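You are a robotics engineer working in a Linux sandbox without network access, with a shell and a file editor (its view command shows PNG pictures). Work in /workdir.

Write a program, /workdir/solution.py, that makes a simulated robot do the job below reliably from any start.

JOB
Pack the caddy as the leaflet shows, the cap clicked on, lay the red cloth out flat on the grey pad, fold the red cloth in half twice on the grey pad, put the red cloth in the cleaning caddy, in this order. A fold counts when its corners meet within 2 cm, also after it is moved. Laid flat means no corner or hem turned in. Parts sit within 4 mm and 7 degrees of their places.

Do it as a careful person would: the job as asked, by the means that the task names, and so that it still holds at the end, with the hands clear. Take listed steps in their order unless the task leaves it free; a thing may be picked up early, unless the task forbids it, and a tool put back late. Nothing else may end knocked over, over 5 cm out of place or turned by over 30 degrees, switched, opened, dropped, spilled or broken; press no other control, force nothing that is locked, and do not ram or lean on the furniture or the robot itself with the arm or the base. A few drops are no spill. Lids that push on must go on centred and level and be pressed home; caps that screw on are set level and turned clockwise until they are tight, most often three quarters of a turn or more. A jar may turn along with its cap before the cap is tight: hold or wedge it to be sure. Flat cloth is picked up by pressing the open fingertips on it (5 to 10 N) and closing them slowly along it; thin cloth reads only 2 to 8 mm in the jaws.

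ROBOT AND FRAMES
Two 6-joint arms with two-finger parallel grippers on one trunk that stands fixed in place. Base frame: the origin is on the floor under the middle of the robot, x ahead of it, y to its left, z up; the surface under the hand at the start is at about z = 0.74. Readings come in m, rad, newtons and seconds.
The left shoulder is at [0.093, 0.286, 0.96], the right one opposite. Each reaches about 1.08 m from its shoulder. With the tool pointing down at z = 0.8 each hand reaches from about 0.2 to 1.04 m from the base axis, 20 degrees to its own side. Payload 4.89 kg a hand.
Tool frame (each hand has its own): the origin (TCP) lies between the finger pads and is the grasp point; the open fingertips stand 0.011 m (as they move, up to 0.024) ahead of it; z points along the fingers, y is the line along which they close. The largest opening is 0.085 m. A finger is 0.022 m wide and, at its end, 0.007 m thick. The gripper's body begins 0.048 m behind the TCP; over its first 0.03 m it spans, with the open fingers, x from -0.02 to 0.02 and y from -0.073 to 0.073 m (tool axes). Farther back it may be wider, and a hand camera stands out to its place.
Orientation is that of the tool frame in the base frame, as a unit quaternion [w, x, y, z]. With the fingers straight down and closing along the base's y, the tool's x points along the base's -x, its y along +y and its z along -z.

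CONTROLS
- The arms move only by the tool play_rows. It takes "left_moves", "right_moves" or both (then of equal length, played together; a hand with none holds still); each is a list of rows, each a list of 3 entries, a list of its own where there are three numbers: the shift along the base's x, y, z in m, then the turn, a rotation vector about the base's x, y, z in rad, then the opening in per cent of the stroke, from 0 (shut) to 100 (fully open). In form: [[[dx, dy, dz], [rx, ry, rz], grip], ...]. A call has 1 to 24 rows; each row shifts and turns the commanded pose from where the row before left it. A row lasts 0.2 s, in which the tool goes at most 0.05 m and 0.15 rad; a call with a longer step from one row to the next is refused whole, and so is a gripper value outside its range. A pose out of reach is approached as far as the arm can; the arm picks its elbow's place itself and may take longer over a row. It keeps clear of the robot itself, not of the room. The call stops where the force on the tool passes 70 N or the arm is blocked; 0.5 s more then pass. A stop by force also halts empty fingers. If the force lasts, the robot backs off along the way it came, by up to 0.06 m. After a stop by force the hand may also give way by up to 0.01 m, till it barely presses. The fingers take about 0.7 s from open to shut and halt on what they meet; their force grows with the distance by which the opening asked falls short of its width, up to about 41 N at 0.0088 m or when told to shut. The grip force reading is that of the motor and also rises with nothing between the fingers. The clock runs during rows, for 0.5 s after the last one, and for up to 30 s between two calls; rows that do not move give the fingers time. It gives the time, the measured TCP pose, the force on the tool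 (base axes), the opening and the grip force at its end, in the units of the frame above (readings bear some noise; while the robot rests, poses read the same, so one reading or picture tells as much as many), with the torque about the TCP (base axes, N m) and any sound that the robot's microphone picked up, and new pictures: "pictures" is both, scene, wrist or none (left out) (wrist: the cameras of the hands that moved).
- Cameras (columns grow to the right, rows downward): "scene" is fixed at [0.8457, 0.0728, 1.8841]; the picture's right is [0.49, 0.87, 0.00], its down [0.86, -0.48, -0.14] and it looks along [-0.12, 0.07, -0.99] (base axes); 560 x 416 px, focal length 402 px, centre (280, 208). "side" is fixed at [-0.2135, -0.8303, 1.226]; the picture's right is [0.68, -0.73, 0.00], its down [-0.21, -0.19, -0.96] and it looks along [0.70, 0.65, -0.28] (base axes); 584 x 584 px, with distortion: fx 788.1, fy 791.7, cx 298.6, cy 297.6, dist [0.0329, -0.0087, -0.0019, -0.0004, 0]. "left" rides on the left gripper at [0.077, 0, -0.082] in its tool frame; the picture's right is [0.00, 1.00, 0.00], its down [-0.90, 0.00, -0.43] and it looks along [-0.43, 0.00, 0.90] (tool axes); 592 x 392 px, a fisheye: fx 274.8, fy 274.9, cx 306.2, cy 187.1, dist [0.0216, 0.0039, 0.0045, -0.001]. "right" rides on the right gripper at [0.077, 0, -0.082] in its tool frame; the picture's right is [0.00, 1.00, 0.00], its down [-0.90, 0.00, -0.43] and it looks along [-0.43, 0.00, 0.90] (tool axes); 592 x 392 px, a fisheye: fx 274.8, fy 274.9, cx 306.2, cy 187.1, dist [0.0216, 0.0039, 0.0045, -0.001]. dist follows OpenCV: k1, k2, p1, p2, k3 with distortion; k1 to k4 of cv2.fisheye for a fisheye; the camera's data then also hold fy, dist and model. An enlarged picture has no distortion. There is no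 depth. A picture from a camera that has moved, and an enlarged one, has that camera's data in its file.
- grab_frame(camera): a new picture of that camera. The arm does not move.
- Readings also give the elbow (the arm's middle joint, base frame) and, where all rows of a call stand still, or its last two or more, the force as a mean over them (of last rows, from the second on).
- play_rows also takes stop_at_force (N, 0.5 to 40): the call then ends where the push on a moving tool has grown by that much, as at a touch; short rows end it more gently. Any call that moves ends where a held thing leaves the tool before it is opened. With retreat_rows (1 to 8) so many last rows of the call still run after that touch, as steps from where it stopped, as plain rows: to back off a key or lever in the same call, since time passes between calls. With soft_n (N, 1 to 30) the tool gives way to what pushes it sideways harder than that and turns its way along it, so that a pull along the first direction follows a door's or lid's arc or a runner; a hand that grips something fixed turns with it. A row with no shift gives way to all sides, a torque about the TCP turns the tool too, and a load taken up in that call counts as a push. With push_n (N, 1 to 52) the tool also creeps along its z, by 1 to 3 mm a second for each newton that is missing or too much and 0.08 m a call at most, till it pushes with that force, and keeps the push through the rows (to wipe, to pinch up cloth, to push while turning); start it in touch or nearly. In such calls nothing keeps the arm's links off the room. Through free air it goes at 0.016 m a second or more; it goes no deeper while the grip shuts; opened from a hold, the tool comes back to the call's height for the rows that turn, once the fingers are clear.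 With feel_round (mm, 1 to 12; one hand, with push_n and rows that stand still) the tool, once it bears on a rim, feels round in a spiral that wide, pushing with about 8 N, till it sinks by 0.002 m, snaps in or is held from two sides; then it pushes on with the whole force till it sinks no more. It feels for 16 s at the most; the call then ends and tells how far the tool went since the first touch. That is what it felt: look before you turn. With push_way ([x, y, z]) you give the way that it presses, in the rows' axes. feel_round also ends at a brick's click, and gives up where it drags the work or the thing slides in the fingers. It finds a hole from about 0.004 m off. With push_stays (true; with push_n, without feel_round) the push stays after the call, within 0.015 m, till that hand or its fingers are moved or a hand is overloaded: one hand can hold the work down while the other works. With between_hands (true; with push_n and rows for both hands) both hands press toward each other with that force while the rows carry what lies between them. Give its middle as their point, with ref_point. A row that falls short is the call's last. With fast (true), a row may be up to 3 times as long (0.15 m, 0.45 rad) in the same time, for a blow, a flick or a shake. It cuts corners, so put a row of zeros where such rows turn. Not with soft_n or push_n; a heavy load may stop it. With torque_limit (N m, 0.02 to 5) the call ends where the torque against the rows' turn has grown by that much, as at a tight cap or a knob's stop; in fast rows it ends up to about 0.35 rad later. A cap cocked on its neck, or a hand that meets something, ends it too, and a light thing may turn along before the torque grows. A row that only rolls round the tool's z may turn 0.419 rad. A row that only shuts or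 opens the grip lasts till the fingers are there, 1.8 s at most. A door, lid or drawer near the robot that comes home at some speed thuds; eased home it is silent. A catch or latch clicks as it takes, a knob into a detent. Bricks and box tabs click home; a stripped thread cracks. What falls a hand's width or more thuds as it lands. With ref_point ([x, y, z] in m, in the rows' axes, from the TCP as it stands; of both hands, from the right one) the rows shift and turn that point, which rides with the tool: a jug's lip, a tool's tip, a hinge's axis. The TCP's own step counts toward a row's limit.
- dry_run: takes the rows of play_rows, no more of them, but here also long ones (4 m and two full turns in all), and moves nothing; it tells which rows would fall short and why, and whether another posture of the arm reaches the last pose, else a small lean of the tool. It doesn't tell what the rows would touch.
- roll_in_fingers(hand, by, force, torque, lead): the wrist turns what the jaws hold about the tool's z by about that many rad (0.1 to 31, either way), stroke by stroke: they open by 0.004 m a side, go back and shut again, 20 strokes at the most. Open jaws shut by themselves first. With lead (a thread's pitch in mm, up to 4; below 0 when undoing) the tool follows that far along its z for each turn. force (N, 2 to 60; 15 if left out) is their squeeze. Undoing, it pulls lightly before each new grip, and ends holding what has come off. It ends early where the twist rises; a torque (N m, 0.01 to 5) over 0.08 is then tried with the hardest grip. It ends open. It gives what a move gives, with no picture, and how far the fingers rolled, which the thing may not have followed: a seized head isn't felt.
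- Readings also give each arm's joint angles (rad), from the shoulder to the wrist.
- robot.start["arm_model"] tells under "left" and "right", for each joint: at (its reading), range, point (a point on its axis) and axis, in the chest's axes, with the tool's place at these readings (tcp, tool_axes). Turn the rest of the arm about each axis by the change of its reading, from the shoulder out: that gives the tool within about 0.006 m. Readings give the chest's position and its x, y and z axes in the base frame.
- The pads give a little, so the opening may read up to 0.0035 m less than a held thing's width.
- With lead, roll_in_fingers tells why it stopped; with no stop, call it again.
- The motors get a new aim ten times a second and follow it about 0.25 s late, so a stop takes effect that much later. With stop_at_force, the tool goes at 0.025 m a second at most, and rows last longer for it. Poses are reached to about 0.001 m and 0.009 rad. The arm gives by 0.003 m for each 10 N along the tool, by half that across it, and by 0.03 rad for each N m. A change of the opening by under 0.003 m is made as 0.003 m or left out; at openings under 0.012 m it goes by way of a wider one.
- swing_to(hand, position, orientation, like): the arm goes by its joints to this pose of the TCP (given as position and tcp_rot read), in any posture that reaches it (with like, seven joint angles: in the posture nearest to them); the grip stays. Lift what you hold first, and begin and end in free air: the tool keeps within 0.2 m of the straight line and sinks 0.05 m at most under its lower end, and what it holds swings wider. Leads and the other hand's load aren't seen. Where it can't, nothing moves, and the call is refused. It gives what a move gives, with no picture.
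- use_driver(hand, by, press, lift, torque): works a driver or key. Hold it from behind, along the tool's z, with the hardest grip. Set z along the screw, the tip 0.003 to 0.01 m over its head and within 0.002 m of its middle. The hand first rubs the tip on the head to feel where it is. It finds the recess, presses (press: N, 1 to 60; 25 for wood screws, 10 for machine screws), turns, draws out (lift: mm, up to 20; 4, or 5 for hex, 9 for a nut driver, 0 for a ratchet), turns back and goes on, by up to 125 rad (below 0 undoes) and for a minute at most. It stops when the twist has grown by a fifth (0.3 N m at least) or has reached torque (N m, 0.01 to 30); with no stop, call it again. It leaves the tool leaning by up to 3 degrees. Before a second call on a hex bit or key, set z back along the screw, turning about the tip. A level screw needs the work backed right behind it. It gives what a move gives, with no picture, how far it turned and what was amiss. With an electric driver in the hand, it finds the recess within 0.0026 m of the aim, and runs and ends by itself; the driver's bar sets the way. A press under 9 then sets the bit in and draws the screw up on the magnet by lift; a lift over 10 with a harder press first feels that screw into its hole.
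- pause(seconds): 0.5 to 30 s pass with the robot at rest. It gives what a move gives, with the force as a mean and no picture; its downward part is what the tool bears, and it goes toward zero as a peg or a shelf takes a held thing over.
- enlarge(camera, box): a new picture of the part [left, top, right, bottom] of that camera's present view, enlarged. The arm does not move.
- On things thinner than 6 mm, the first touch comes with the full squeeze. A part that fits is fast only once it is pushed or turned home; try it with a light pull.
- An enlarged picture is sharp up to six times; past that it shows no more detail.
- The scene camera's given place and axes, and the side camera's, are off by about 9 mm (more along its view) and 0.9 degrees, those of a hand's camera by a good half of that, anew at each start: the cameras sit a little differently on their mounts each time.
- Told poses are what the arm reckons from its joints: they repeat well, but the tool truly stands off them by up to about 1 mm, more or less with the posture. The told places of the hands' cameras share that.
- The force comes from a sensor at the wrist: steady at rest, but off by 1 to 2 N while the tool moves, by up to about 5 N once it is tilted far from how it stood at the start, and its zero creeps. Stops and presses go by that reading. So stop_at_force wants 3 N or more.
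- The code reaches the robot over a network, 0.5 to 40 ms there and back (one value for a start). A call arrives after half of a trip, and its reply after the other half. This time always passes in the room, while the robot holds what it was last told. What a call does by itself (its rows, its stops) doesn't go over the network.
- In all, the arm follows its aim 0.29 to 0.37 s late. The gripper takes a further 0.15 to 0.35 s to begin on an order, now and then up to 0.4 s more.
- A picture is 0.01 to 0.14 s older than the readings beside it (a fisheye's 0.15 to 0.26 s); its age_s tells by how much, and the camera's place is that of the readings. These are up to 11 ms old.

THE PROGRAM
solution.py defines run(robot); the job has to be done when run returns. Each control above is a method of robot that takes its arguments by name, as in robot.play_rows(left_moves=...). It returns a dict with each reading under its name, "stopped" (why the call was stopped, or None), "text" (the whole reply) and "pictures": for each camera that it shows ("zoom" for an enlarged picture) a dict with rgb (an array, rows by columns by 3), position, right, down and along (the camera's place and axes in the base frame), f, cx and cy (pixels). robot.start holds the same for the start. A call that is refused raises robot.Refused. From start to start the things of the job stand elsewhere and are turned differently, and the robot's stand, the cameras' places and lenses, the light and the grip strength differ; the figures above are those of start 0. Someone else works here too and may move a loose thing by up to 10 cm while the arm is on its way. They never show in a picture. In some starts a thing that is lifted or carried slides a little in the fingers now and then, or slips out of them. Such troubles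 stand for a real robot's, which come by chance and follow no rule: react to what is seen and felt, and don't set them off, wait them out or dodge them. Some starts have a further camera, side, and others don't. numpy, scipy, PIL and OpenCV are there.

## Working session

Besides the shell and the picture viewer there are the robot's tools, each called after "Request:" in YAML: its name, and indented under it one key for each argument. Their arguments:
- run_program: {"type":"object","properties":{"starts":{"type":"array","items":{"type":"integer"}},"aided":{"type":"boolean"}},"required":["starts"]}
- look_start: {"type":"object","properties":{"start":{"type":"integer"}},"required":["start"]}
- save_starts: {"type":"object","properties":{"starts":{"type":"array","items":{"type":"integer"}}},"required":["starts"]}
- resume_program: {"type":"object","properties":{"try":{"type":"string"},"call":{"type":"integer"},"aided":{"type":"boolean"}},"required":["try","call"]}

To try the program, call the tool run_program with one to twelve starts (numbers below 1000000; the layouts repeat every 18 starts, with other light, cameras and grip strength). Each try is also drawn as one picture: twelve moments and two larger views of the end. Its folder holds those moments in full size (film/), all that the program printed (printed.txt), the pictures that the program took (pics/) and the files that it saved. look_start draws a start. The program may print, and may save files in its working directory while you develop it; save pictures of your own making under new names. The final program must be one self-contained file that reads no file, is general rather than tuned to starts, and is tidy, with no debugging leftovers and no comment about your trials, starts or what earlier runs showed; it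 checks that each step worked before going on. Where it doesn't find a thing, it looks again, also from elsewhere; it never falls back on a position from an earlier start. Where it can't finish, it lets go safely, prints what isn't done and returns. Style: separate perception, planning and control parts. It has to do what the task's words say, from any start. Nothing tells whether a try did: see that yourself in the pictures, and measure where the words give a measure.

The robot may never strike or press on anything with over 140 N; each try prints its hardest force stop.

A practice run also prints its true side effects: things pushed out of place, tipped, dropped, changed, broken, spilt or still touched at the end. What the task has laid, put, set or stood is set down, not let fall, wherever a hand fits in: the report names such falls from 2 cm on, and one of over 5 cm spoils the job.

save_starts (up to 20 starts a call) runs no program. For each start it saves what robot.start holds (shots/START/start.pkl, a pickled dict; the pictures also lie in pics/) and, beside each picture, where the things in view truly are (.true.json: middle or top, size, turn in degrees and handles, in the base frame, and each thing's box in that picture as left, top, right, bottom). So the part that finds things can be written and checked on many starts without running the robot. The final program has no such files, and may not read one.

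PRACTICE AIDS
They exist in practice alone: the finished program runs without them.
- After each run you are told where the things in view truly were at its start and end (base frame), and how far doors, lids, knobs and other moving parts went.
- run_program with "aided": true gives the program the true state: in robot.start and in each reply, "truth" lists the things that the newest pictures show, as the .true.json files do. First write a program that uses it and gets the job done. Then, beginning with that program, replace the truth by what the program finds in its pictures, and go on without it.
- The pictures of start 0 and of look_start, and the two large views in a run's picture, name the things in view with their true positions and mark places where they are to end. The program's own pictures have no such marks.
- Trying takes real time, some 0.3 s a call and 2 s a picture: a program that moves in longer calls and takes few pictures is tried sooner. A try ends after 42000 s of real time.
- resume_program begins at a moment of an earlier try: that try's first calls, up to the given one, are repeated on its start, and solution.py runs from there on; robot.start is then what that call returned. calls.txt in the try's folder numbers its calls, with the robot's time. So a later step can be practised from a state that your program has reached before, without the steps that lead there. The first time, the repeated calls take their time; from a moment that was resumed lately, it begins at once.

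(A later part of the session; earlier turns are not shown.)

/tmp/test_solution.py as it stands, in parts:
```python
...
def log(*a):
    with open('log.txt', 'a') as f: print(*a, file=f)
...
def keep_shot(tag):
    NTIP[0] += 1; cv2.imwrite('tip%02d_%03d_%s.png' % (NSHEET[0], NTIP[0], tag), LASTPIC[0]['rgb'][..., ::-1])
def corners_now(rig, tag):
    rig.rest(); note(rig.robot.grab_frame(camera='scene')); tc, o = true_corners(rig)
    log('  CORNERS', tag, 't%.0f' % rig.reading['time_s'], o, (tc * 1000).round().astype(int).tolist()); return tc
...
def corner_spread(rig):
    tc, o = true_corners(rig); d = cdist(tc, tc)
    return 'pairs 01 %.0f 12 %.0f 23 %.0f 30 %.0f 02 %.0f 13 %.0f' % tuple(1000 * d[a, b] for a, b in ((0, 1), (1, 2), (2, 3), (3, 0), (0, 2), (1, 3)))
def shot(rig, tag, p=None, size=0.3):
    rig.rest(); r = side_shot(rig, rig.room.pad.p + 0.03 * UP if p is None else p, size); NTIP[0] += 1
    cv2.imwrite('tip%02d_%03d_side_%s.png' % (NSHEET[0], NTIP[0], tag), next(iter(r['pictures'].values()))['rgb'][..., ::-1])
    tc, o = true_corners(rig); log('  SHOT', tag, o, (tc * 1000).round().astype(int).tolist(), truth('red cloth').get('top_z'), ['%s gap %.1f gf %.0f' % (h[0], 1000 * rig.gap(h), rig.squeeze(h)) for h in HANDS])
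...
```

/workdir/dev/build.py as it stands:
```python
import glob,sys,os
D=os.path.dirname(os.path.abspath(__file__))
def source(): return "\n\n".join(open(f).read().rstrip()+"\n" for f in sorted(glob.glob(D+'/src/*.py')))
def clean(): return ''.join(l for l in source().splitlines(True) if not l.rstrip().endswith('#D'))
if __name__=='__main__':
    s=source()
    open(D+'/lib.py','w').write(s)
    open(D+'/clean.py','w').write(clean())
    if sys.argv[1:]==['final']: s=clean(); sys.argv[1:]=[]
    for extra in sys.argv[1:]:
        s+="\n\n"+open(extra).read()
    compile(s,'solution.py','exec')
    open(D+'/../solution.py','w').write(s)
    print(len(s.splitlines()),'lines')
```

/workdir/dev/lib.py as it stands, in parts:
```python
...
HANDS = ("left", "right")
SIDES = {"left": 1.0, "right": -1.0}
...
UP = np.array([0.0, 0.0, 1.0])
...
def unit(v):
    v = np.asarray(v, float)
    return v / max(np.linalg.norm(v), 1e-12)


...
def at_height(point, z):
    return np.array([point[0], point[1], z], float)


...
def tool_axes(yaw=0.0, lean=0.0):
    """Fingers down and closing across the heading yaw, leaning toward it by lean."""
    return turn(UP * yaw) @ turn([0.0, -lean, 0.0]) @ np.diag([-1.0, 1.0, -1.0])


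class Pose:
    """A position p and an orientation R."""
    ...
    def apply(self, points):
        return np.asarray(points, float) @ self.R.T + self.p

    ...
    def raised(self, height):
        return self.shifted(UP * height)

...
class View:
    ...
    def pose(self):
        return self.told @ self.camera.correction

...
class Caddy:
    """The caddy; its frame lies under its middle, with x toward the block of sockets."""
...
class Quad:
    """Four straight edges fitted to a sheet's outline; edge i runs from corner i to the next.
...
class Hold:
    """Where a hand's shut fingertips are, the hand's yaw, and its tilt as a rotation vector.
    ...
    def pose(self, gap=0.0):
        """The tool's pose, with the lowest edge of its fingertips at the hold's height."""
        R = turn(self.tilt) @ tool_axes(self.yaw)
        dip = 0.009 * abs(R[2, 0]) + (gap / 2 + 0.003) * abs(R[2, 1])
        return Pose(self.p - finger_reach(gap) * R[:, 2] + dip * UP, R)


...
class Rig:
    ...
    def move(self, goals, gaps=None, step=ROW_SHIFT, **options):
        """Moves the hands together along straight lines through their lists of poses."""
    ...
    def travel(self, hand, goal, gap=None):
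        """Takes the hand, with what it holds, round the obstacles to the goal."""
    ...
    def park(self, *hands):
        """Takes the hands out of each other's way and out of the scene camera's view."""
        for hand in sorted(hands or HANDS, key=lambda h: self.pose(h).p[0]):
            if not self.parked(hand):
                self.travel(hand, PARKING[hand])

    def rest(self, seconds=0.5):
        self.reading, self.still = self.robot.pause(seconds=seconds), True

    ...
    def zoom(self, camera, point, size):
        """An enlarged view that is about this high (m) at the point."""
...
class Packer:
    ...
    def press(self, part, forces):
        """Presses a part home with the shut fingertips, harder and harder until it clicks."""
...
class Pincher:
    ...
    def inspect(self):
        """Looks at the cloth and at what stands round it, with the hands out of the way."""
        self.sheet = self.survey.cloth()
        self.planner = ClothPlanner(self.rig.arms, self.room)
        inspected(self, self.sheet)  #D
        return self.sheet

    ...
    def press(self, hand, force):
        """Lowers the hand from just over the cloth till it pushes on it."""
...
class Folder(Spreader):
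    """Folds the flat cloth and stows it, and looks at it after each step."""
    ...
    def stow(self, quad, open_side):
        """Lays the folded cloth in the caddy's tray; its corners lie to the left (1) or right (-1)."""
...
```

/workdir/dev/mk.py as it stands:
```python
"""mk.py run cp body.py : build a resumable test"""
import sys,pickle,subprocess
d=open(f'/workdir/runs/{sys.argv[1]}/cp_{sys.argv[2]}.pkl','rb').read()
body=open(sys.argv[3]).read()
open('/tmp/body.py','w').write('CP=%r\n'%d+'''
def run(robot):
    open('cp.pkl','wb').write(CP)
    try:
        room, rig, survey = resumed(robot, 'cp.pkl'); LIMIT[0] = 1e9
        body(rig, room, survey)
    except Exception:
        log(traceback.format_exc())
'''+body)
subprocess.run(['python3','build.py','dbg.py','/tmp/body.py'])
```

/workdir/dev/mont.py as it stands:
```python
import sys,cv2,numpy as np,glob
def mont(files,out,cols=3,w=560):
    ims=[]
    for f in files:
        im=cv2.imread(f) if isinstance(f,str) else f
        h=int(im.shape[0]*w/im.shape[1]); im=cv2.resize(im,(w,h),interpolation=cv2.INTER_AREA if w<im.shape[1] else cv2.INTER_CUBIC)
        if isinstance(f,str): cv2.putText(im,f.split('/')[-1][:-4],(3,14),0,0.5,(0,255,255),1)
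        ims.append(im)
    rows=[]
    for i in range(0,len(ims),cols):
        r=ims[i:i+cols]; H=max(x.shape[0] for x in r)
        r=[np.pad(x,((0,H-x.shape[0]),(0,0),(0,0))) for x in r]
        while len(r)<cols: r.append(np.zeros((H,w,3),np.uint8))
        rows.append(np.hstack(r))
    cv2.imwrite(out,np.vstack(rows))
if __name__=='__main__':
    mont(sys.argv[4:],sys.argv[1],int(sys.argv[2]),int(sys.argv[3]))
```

```bash
cd /workdir/dev; cat > b_pat.py <<'EOF'
def body(rig, room, survey):
    room.caddy = room.pad @ Pose([-0.01, -0.31, -0.004])
    f = Folder(rig, room, survey)
    keeper = HANDS[int(room.pad.p[1] < -0.02)]
    quad = Quad(f.inspect()); log('FOLD 2', corner_spread(rig)); shot(rig, 'over')
    f.stow(quad, -SIDES[keeper])
    quad = Quad(f.sheet)
    tc = corners_now(rig, 'stowed')
    k = np.linalg.norm(quad.corners[:, :2] - tc.mean(0)[:2], axis=1).argmin()
    floor = room.caddy.apply(Caddy.TRAY_MIDDLE)[2]
    tip = at_height(quad.corners[k], floor); out = unit(quad.outs[k] + quad.outs[k - 1])
    log('corner', k, tip, out, 'floor', floor)
    def peek(tag):
        try:
            rig.travel('right', Pose(tip + 0.15 * UP + [-0.02, 0.0, 0.0], tool_axes()))
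            rig.zoom('right', tip, 0.12); keep_shot(tag)
        except Exception as e: log('peek', e)
        shot(rig, tag, tip, 0.15)
    peek('before')
    for inset, force in ((0.014, 4.0), (0.014, 10.0)):
        hold = Hold(tip - inset * out + 0.008 * UP, 0.0)
        rig.travel('right', hold.pose().raised(0.06), 0.0)
        rig.move({'right': hold.pose().raised(0.008)}, step=0.01)
        f.press('right', force)
        corners_now(rig, 'pressed'); shot(rig, 'pressed', tip, 0.15)
        rig.rest(2.0)
        rig.move({'right': hold.pose().raised(0.06)}, step=0.01)
        corners_now(rig, 'lifted'); log(corner_spread(rig))
        peek('after')
    rig.park(); rig.rest(5.0); corners_now(rig, 'end'); log(corner_spread(rig))
EOF
python3 mk.py 056_start120 off b_pat.py; grep -n "TRAY_MIDDLE" src/30_fix*
```

```text
3515 lines
88:    TRAY_MIDDLE = np.array([-0.031, 0.0, FLOOR])
```

Request:
resume_program:
  try: "056_start120"
  call: 412
  aided: true

```text
start 120: the program ran to its end; ended at 918 s after 96 calls; force stops 0; side effects: none; picture: runs/058_start120/film.png
truly, at the start (base frame, m): mister bottle middle [0.935, 0.408, 0.803], turned 85.0 degrees; felt eraser middle [0.944, 0.192, 0.782], turned -40.0 degrees; dusting brush middle [0.67, 0.219, 0.748], turned -2.0 degrees; mister cap middle [0.855, 0.239, 0.756], turned 142.0 degrees; red cloth middle [0.763, 0.275, 0.763], its own corners [[0.725, 0.362, 0.741], [0.812, 0.322, 0.746], [0.712, 0.166, 0.741], [0.714, 0.314, 0.741]], 21% lying open; grey pad top [0.78, -0.035, 0.744], turned -90.0 degrees; cleaning caddy top [0.739, -0.345, 0.746], turned -90.0 degrees
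truly, at the end (base frame, m): mister bottle middle [0.876, -0.276, 0.811], turned -9.0 degrees; felt eraser middle [0.875, -0.347, 0.79], turned -90.0 degrees; dusting brush middle [0.875, -0.417, 0.816], turned 90.0 degrees; mister cap middle [0.876, -0.276, 0.864], turned -172.0 degrees; red cloth middle [0.738, -0.346, 0.751], its own corners [[0.671, -0.418, 0.753], [0.676, -0.416, 0.761], [0.674, -0.418, 0.747], [0.672, -0.417, 0.747]], 26% lying open; grey pad top [0.78, -0.035, 0.744], turned -90.0 degrees; cleaning caddy top [0.738, -0.345, 0.746], turned -90.0 degrees
```

```bash
cd /workdir/dev; grep -v "^    t" ../runs/058_start120/log.txt | cut -c1-230; ls ../runs/058_start120/*.png; python3 mont.py ../v/a.png 4 450 ../runs/058_start120/tip*.png
```

```text
  caddy fits [np.float64(0.97), np.float64(0.96)]
overview caddy  heap (array([0.7015, 0.0284, 0.7696]), array([0.0722, 0.0728, 0.03  ]))
SHEET 1  area 0.250 true 0.26 [[646, 111, 755], [650, 106, 766], [648, 116, 745], [647, 112, 747]] hems ['148/130', '150/129', '144/122', '145/102'] t804 real 1680
  QUAD [[753, -63], [788, 82], [648, 117], [607, -22]] len [148. 144. 145. 151.] blunt [3. 1. 1. 2.] ragged 2
FOLD 2 pairs 01 13 12 23 23 5 30 8 02 11 13 20
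  SHOT over 0.26 [[646, 111, 755], [650, 106, 766], [648, 116, 745], [647, 112, 747]] 0.766 ['l gap 21.5 gf 0', 'r gap 22.3 gf 0']
  press left F 3.6 off 47 z 0.7439
  SHOT shoved 0.26 [[567, 104, 733], [563, 100, 747], [574, 108, 724], [573, 104, 727]] 0.759 ['l gap 70.5 gf 1', 'r gap 22.3 gf 0']
  caddy fits [np.float64(0.98), np.float64(0.99)]
overview caddy err [-0.7  1.  -0.5] yaw -0.0/-90.0 heap (array([0.655 , 0.0375, 0.7696]), array([0.07  , 0.0525, 0.03  ]))
SHEET 2  area 0.190 true 0.26 [[567, 104, 733], [564, 100, 747], [574, 108, 724], [573, 104, 727]] hems ['149/126', '146/125', '111/78', '113/73'] t826 real 1719
  QUAD [[708, -40], [708, 108], [596, 110], [596, -37]] len [148. 112. 147. 111.] blunt [3. 1. 0. 0.] ragged 2
  jut 0.028823477224549837 skew -0.32871357117770594
  PINCHED ['r gap 5.2 gf 3']
  SHOT clamp 0.26 [[567, 106, 742], [568, 99, 760], [572, 104, 729], [573, 101, 734]] 0.76 ['l gap 69.9 gf 0', 'r gap 5.2 gf 3']
  SHOT ferry 0.08 [[670, -196, 909], [684, -175, 909], [674, -208, 908], [676, -205, 904]] 0.914 ['l gap 69.9 gf 0', 'r gap 5.5 gf 3']
  tracked 0.93 err [-0.7  1.1 -0.4] yaw -0.0/-90.0
  SHOT down 0.24 [[670, -408, 768], [679, -393, 779], [674, -415, 758], [676, -412, 759]] 0.779 ['l gap 69.9 gf 0', 'r gap 6.1 gf 5']
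  caddy fits [np.float64(0.98), np.float64(0.99)]
overview caddy err [-0.7  1.1 -0.5] yaw -0.0/-90.0 heap (array([ 0.735 , -0.34  ,  0.7696]), array([0.0775, 0.0725, 0.03  ]))
SHEET 3  area 0.257 true 0.26 [[672, -417, 757], [680, -413, 769], [673, -418, 747], [674, -417, 749]] hems ['150/132', '147/119', '139/106', '152/96'] t868 real 1867
  QUAD [[812, -419], [811, -264], [661, -269], [671, -422]] len [154. 150. 153. 141.] blunt [3. 3. 3. 3.] ragged 3
  SHOT stowed 0.26 [[672, -417, 757], [680, -413, 769], [673, -418, 747], [674, -417, 749]] 0.769 ['l gap 69.9 gf 0', 'r gap 22.0 gf 0']
STOWED pairs 01 15 12 24 23 2 30 8 02 10 13 21
CHECKPOINT stowed t 869.6 pics 12 real 1869
  CORNERS stowed t871 0.26 [[672, -417, 757], [680, -413, 769], [673, -418, 747], [674, -417, 749]]
corner 3 [ 0.6709 -0.422   0.7455] [-0.6753 -0.7376  0.    ] floor 0.745460226628329
  SHOT before 0.26 [[672, -417, 757], [680, -413, 769], [673, -418, 747], [674, -417, 749]] 0.769 ['l gap 69.9 gf 0', 'r gap 22.0 gf 0']
  press right F 3.7 off -16 z 0.7498
  CORNERS pressed t883 0.26 [[671, -418, 749], [675, -415, 750], [674, -418, 747], [672, -417, 747]]
  SHOT pressed 0.26 [[671, -418, 749], [675, -415, 750], [674, -418, 747], [672, -417, 747]] 0.765 ['l gap 69.9 gf 0', 'r gap 0.0 gf 20']
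  CORNERS lifted t890 0.26 [[671, -418, 753], [677, -415, 762], [673, -418, 747], [672, -417, 748]]
pairs 01 11 12 16 23 2 30 5 02 6 13 15
  SHOT after 0.26 [[671, -418, 753], [677, -415, 762], [673, -418, 747], [672, -417, 748]] 0.765 ['l gap 69.9 gf 0', 'r gap 0.0 gf 19']
  press right F 11.7 off 7 z 0.7493
  CORNERS pressed t899 0.26 [[672, -418, 748], [675, -416, 749], [674, -418, 746], [672, -417, 747]]
  SHOT pressed 0.26 [[672, -418, 748], [675, -416, 749], [674, -418, 746], [672, -417, 747]] 0.765 ['l gap 69.9 gf 0', 'r gap 0.0 gf 20']
  CORNERS lifted t906 0.26 [[671, -418, 753], [676, -416, 761], [674, -418, 747], [672, -417, 747]]
pairs 01 10 12 14 23 2 30 6 02 7 13 15
  SHOT after 0.26 [[671, -418, 753], [676, -416, 761], [674, -418, 747], [672, -417, 747]] 0.765 ['l gap 69.9 gf 0', 'r gap 0.0 gf 20']
  CORNERS end t918 0.26 [[671, -418, 753], [676, -416, 761], [674, -418, 747], [672, -417, 747]]
pairs 01 10 12 14 23 2 30 6 02 7 13 15
../runs/058_start120/film.png
../runs/058_start120/sheet01.png
../runs/058_start120/sheet02.png
../runs/058_start120/sheet03.png
../runs/058_start120/tip01_001_side_over.png
../runs/058_start120/tip01_002_side_shoved.png
../runs/058_start120/tip02_003_r_open.png
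../runs/058_start120/tip02_004_r_combed.png
../runs/058_start120/tip02_005_side_clamp.png
../runs/058_start120/tip02_006_side_ferry.png
../runs/058_start120/tip02_007_side_down.png
../runs/058_start120/tip03_008_side_stowed.png
../runs/058_start120/tip03_009_before.png
../runs/058_start120/tip03_010_side_before.png
../runs/058_start120/tip03_011_side_pressed.png
../runs/058_start120/tip03_012_after.png
../runs/058_start120/tip03_013_side_after.png
../runs/058_start120/tip03_014_side_pressed.png
../runs/058_start120/tip03_015_after.png
../runs/058_start120/tip03_016_side_after.png
```

View /workdir/v/a.png

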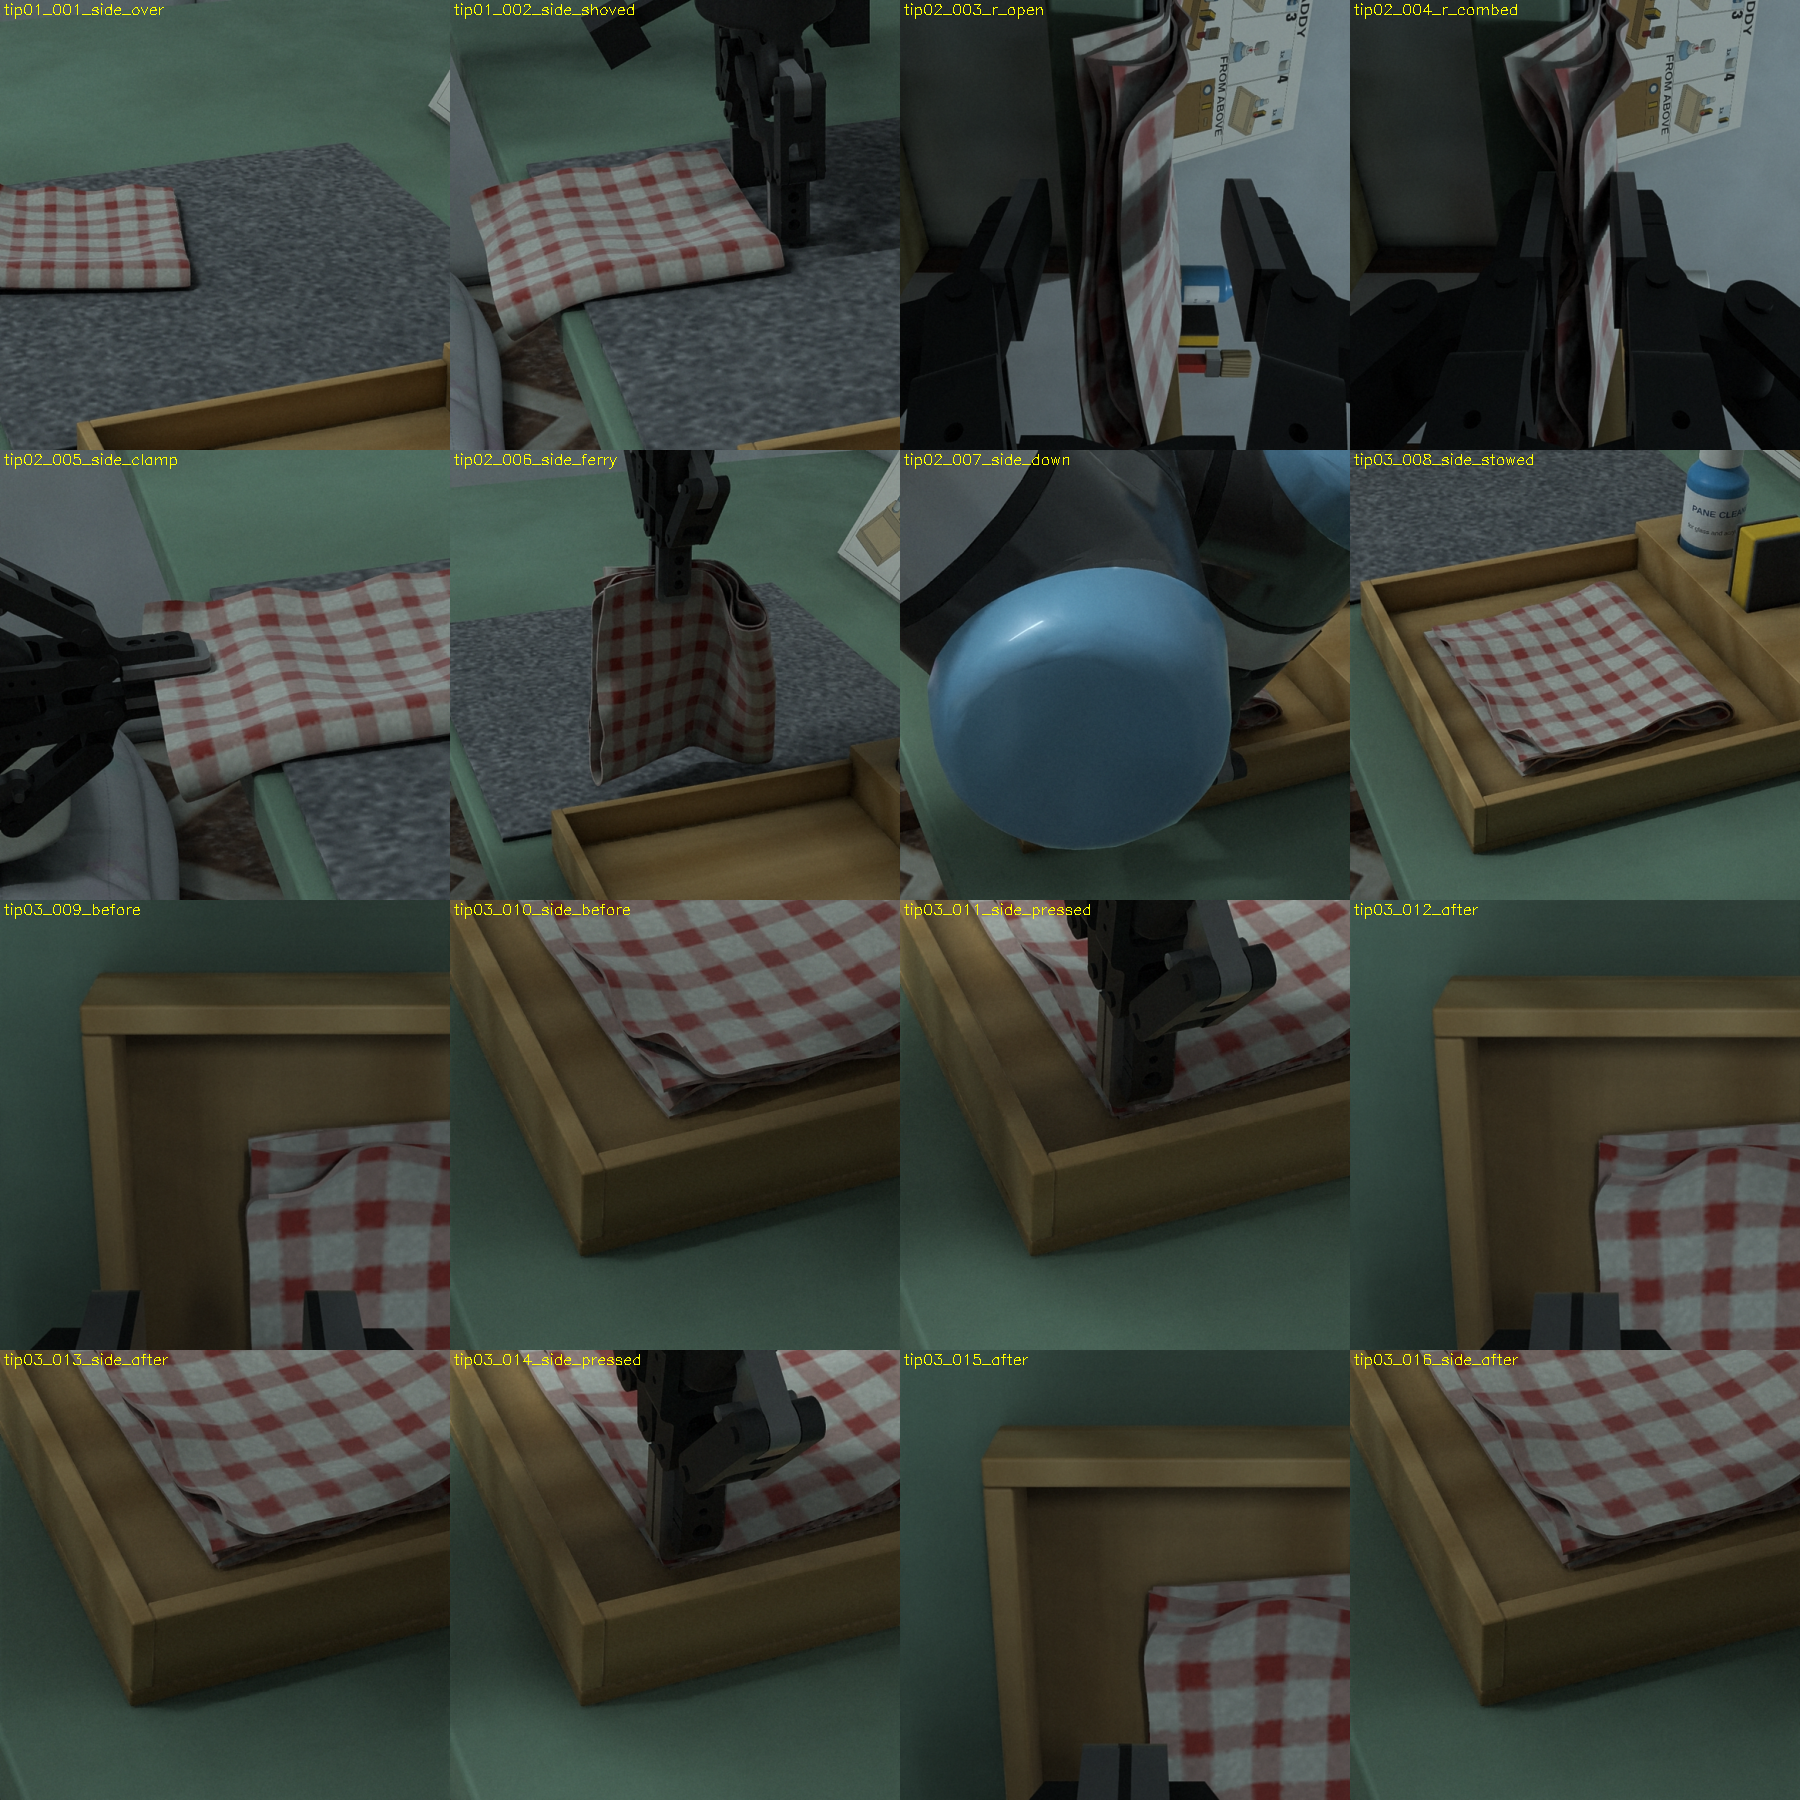

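```bash
cd /workdir/dev; cat t24.py; python3 t24.py 047 048 049 050 2>&1 | cut -c1-200; grep -v "^    t" ../runs/057_start121/log.txt | cut -c1-200; python3 mont.py ../v/a.png 4 450 ../runs/057_start121/sheet0[12].png ../runs/057_start121/tip*.png
```

```text
import glob,re,sys,numpy as np
from scipy.spatial.distance import pdist
for f in sorted(sum((glob.glob('/workdir/runs/%s_*/log.txt'%r) for r in sys.argv[1:]),[])):
    L=open(f).read().split('\n'); k=[i for i,l in enumerate(L) if l.startswith('STOWED')]
    if not k: continue
    j=max(i for i,l in enumerate(L[:k[-1]]) if l.startswith('FOLD 2')); out=[]
    j0=max(i for i,l in enumerate(L[:j]) if 'SHOT over' in l)
    for l in L[j0:k[-1]]:
        m=re.search(r'(\[\[.*?\]\])',l)
        if m and ('SHOT' in l or l.startswith('SHEET')):
            c=np.array(eval(m.group(1)),float); tag=l.split()[1][:5] if 'SHOT' in l else 's'
            if len(c)==4: out.append('%s %2.0f/%2.0f'%(tag,pdist(c[:,:2]).max(),pdist(c).max()))
    print(f[14:26],' '.join(out),'z',(c[:,2]-747).astype(int).tolist())
047_start39/ over 17/28 s 11/12 s 11/12 shove  8/11 s  8/11 clamp  9/10 ferry 16/18 down 16/16 s 16/16 stowe 16/16 z [4, 0, 4, 4]
047_start41/ over 13/25 s  6/ 7 s  6/ 7 shove  6/ 8 s  6/ 8 shove  6/ 8 s  6/ 8 clamp  6/11 ferry 18/21 down 13/13 s 12/13 stowe 12/13 z [1, 3, 5, 6]
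047_start42/ over 10/25 s  8/ 9 s  8/ 9 shove  9/13 s  9/13 clamp 20/20 ferry 16/20 down 16/17 s 18/18 stowe 18/18 z [0, 3, 0, 2]
047_start43/ over 21/30 s 29/30 s 29/30 shove 30/30 s 30/30 clamp 32/33 ferry 29/29 down 31/32 s 33/34 stowe 33/34 z [12, 8, 7, 0]
047_start48/ over 22/29 s 11/19 s 11/19 shove 11/14 s 11/15 clamp 11/16 ferry 22/22 down 12/17 s 18/20 stowe 18/20 z [6, 22, 17, 18]
047_start53/ over 16/27 s  6/ 7 s  6/ 7 shove  5/10 s  5/10 clamp  6/13 ferry 28/29 down 15/19 s 11/12 stowe 11/12 z [2, 2, 0, 7]
048_start54/ over 12/26 s  8/11 s  8/11 shove  6/16 s  6/16 clamp  6/ 8 ferry 10/11 down  6/ 6 s  7/12 stowe  7/12 z [6, 9, 10, 0]
048_start55/ over 19/31 s 16/17 s 16/17 shove 14/17 s 14/17 clamp 15/17 ferry 32/33 down 21/21 s 17/18 stowe 17/18 z [0, 4, 4, 0]
048_start56/ over 19/28 s 14/15 s 14/15 shove 10/17 s 10/17 clamp 12/13 ferry 13/18 down 17/18 s 19/20 stowe 19/20 z [10, 11, 6, 16]
048_start57/ over  7/20 s  4/ 6 s  4/ 6 shove  5/10 s  5/10 clamp  4/15 ferry 28/28 down 14/18 s  7/10 stowe  7/10 z [0, 1, 2, 7]
048_start58/ over 25/29 s 21/31 s 21/31 shove 15/37 s 15/37 clamp 22/33 ferry 33/38 down 34/35 s 29/36 stowe 29/36 z [0, 23, 18, 5]
048_start59/ over 15/26 s  9/17 s  9/17 shove  7/21 s  7/21 clamp  7/25 ferry 49/49 down 14/16 s  9/16 stowe  9/16 z [3, 5, 6, 17]
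048_start61/ over 13/28 s  7/ 8 s  7/ 8 shove  8/11 s  8/11 clamp  8/14 ferry 12/12 down 17/21 s 11/13 stowe 11/13 z [3, 6, 0, 2]
048_start62/ over 28/31 s 24/31 s 24/31 shove 18/38 s 18/38 clamp 25/36 ferry 33/36 down 43/43 s 27/35 stowe 27/35 z [5, 4, 0, 22]
048_start64/ over 12/27 s  9/10 s  9/10 shove 10/16 s 10/16 clamp 15/16 ferry 17/17 down 17/17 s 19/19 stowe 19/19 z [4, 2, 0, 3]
048_start66/ over 19/25 s 16/17 s 16/17 shove 15/19 s 15/19 clamp 15/19 ferry 39/40 down 18/20 s 16/16 stowe 16/16 z [4, 6, 1, 9]
048_start68/ over 10/20 s  6/ 9 s  6/ 9 shove  6/16 s  6/15 clamp  8/18 ferry 18/18 down 12/17 s  9/11 stowe  9/11 z [4, 4, 7, 13]
049_start73/ over 14/27 s 13/13 s 13/13 shove 13/13 s 13/13 clamp 12/14 ferry 25/25 down 14/17 s 10/10 stowe 10/10 z [0, 6, 6, 0]
049_start74/ over 10/27 s  7/15 s  7/15 shove 16/21 s 16/22 clamp 11/22 ferry 40/40 down 18/26 s  8/20 stowe  8/20 z [16, 2, 0, 19]
049_start76/ over  9/28 s  7/16 s  7/16 shove 11/21 s 11/21 clamp  9/23 ferry 28/29 down 15/26 s  4/11 stowe  4/11 z [6, 4, 0, 11]
049_start78/ over 10/26 s  7/ 8 s  7/ 8 shove 15/19 s 15/20 clamp 11/18 ferry 34/35 down 18/26 s  8/11 stowe  8/11 z [1, 3, 8, 0]
049_start80/ over 12/24 s  9/17 s  9/17 shove 10/20 s 10/20 clamp 10/24 ferry 36/36 down 15/21 s  8/20 stowe  8/20 z [4, 0, 18, 5]
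049_start81/ over  5/26 s  6/10 s  6/10 shove  9/16 s  9/16 clamp  9/17 ferry 26/27 down 12/20 s 10/10 stowe 10/10 z [5, 3, 0, 3]
049_start82/ over 15/28 s 11/14 s 11/14 shove 12/18 s 12/18 clamp 11/25 ferry 34/34 down 27/32 s 13/18 stowe 13/18 z [4, 12, 0, 2]
049_start83/ over 14/27 s 12/12 s 12/12 shove 15/16 s 15/16 clamp 11/13 ferry 24/24 down 14/15 s 10/10 stowe 10/10 z [5, 5, 2, 0]
049_start85/ over 10/25 s  6/ 7 s  6/ 7 shove  7/ 8 s  7/ 8 clamp  6/ 9 ferry 11/11 down 13/14 s  9/10 stowe  9/10 z [1, 3, 4, 0]
049_start88/ over 12/23 s  8/ 9 s  8/ 9 shove  7/ 9 s  7/ 9 clamp  8/ 9 ferry 15/15 down 11/13 s  9/10 stowe  9/10 z [3, 3, 8, 5]
050_start101 over 13/26 s 10/10 s 10/10 shove  9/11 s  9/11 clamp 10/17 ferry 30/30 down 12/19 s  7/ 7 stowe  7/ 7 z [7, 0, 4, 4]
050_start104 over 12/28 s 11/12 s 11/12 shove 15/17 s 15/17 clamp 10/17 ferry 14/16 down 13/19 s 11/15 stowe 11/15 z [9, 10, 0, 11]
050_start105 over 12/28 s  9/19 s  9/19 shove 12/22 s 13/22 clamp 17/23 ferry 28/31 down 19/20 s 15/17 stowe 15/17 z [0, 15, 15, 11]
050_start107 over 10/23 s  7/ 8 s  7/ 8 shove  6/ 9 s  6/ 9 clamp  8/12 ferry 26/26 down  7/10 s  5/ 8 stowe  5/ 8 z [2, 8, 0, 2]
050_start90/ over 15/28 s 13/15 s 13/15 shove 18/22 s 18/22 clamp 11/15 ferry 21/25 down 12/26 s 17/18 stowe 17/18 z [0, 7, 5, 1]
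050_start91/ over  9/27 s 10/10 s 10/10 shove 16/18 s 16/18 clamp 10/19 ferry 17/18 down 13/20 s 10/11 stowe 10/11 z [0, 7, 5, 2]
050_start95/ over  6/24 s  9/11 s  9/11 shove 13/18 s 12/17 clamp  9/13 ferry 15/16 down  7/10 s  9/10 stowe  9/10 z [0, 9, 8, 4]
050_start97/ over 11/28 s  7/ 9 s  7/ 9 shove  9/10 s  9/10 clamp  9/14 ferry 12/12 down 12/15 s 12/13 stowe 12/13 z [4, 3, 1, 6]
050_start98/ over 10/28 s  2/12 s  2/12 shove  7/18 s  7/19 clamp 23/24 ferry 21/27 down 25/29 s 28/29 stowe 28/29 z [0, 1, 8, 15]
  caddy fits [np.float64(0.85), np.float64(0.85)]
overview caddy  heap (array([0.6999, 0.0344, 0.7696]), array([0.0655, 0.0746, 0.03  ]))
SHEET 1  area 0.238 true 0.25 [[647, 114, 745], [648, 114, 747], [650, 116, 750], [652, 121, 747]] hems ['140/125', '149/119', '134/109', '148/101'] t689 real 1353
  QUAD [[760, -47], [793, 89], [651, 122], [613, -12]] len [140. 146. 138. 151.] blunt [2. 6. 2. 3.] ragged 7
FOLD 2 pairs 01 2 12 4 23 6 30 9 02 6 13 8
  SHOT over 0.25 [[647, 114, 745], [648, 114, 747], [650, 116, 750], [652, 121, 747]] 0.767 ['l gap 22.4 gf 0', 'r gap 22.4 gf 0']
  press left F 3.8 off -28 z 0.7440
  SHOT shoved 0.24 [[571, 107, 727], [572, 107, 730], [568, 109, 741], [569, 115, 739]] 0.767 ['l gap 70.7 gf 1', 'r gap 22.4 gf 0']
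  caddy fits [np.float64(0.88), np.float64(0.86)]
overview caddy err [-2.3 -0.8  0.4] yaw -0.3/-90.0 heap (array([0.6537, 0.0415, 0.7696]), array([0.0675, 0.0543, 0.03  ]))
SHEET 2  area 0.189 true 0.24 [[571, 107, 728], [572, 107, 730], [568, 109, 741], [570, 115, 740]] hems ['139/121', '133/107', '117/100', '122/61'] t711 real 1391
  QUAD [[710, -25], [713, 115], [594, 117], [594, -23]] len [141. 119. 139. 116.] blunt [2. 6. 0. 0.] ragged 7
  jut 0.026283062728614387 skew -1.1098775483525918
  PINCHED ['r gap 4.1 gf 42']
  SHOT clamp 0.25 [[568, 105, 738], [567, 105, 740], [571, 126, 736], [567, 123, 744]] 0.769 ['l gap 70.4 gf 0', 'r gap 4.1 gf 42']
  SHOT ferry 0.08 [[686, -201, 914], [686, -199, 914], [666, -209, 908], [666, -193, 911]] 0.914 ['l gap 70.4 gf 0', 'r gap 4.1 gf 42']
  tracked 0.88 err [-2.4 -0.6  0.9] yaw -0.4/-90.0
  SHOT down 0.22 [[684, -412, 770], [684, -410, 771], [662, -412, 766], [667, -411, 770]] 0.78 ['l gap 70.4 gf 0', 'r gap 4.1 gf 42']
  caddy fits [np.float64(0.86), np.float64(0.87)]
overview caddy err [-2.4 -0.8  1. ] yaw -0.4/-90.0 heap (array([ 0.7289, -0.346 ,  0.7696]), array([0.0728, 0.0765, 0.03  ]))
SHEET 3  area 0.242 true 0.24 [[685, -424, 747], [686, -424, 749], [662, -419, 747], [666, -419, 749]] hems ['147/123', '127/109', '150/106', '145/92'] t753 real 1553
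  QUAD [[806, -414], [797, -265], [663, -275], [658, -429]] len [149. 134. 154. 148.] blunt [ 5.  6.  1. 10.] ragged 7
  SHOT stowed 0.24 [[685, -424, 747], [686, -424, 749], [662, -419, 747], [666, -419, 749]] 0.775 ['l gap 70.4 gf 0', 'r gap 22.1 gf 0']
STOWED pairs 01 2 12 25 23 4 30 20 02 24 13 21
CHECKPOINT stowed t 755.0 pics 12 real 1554
```

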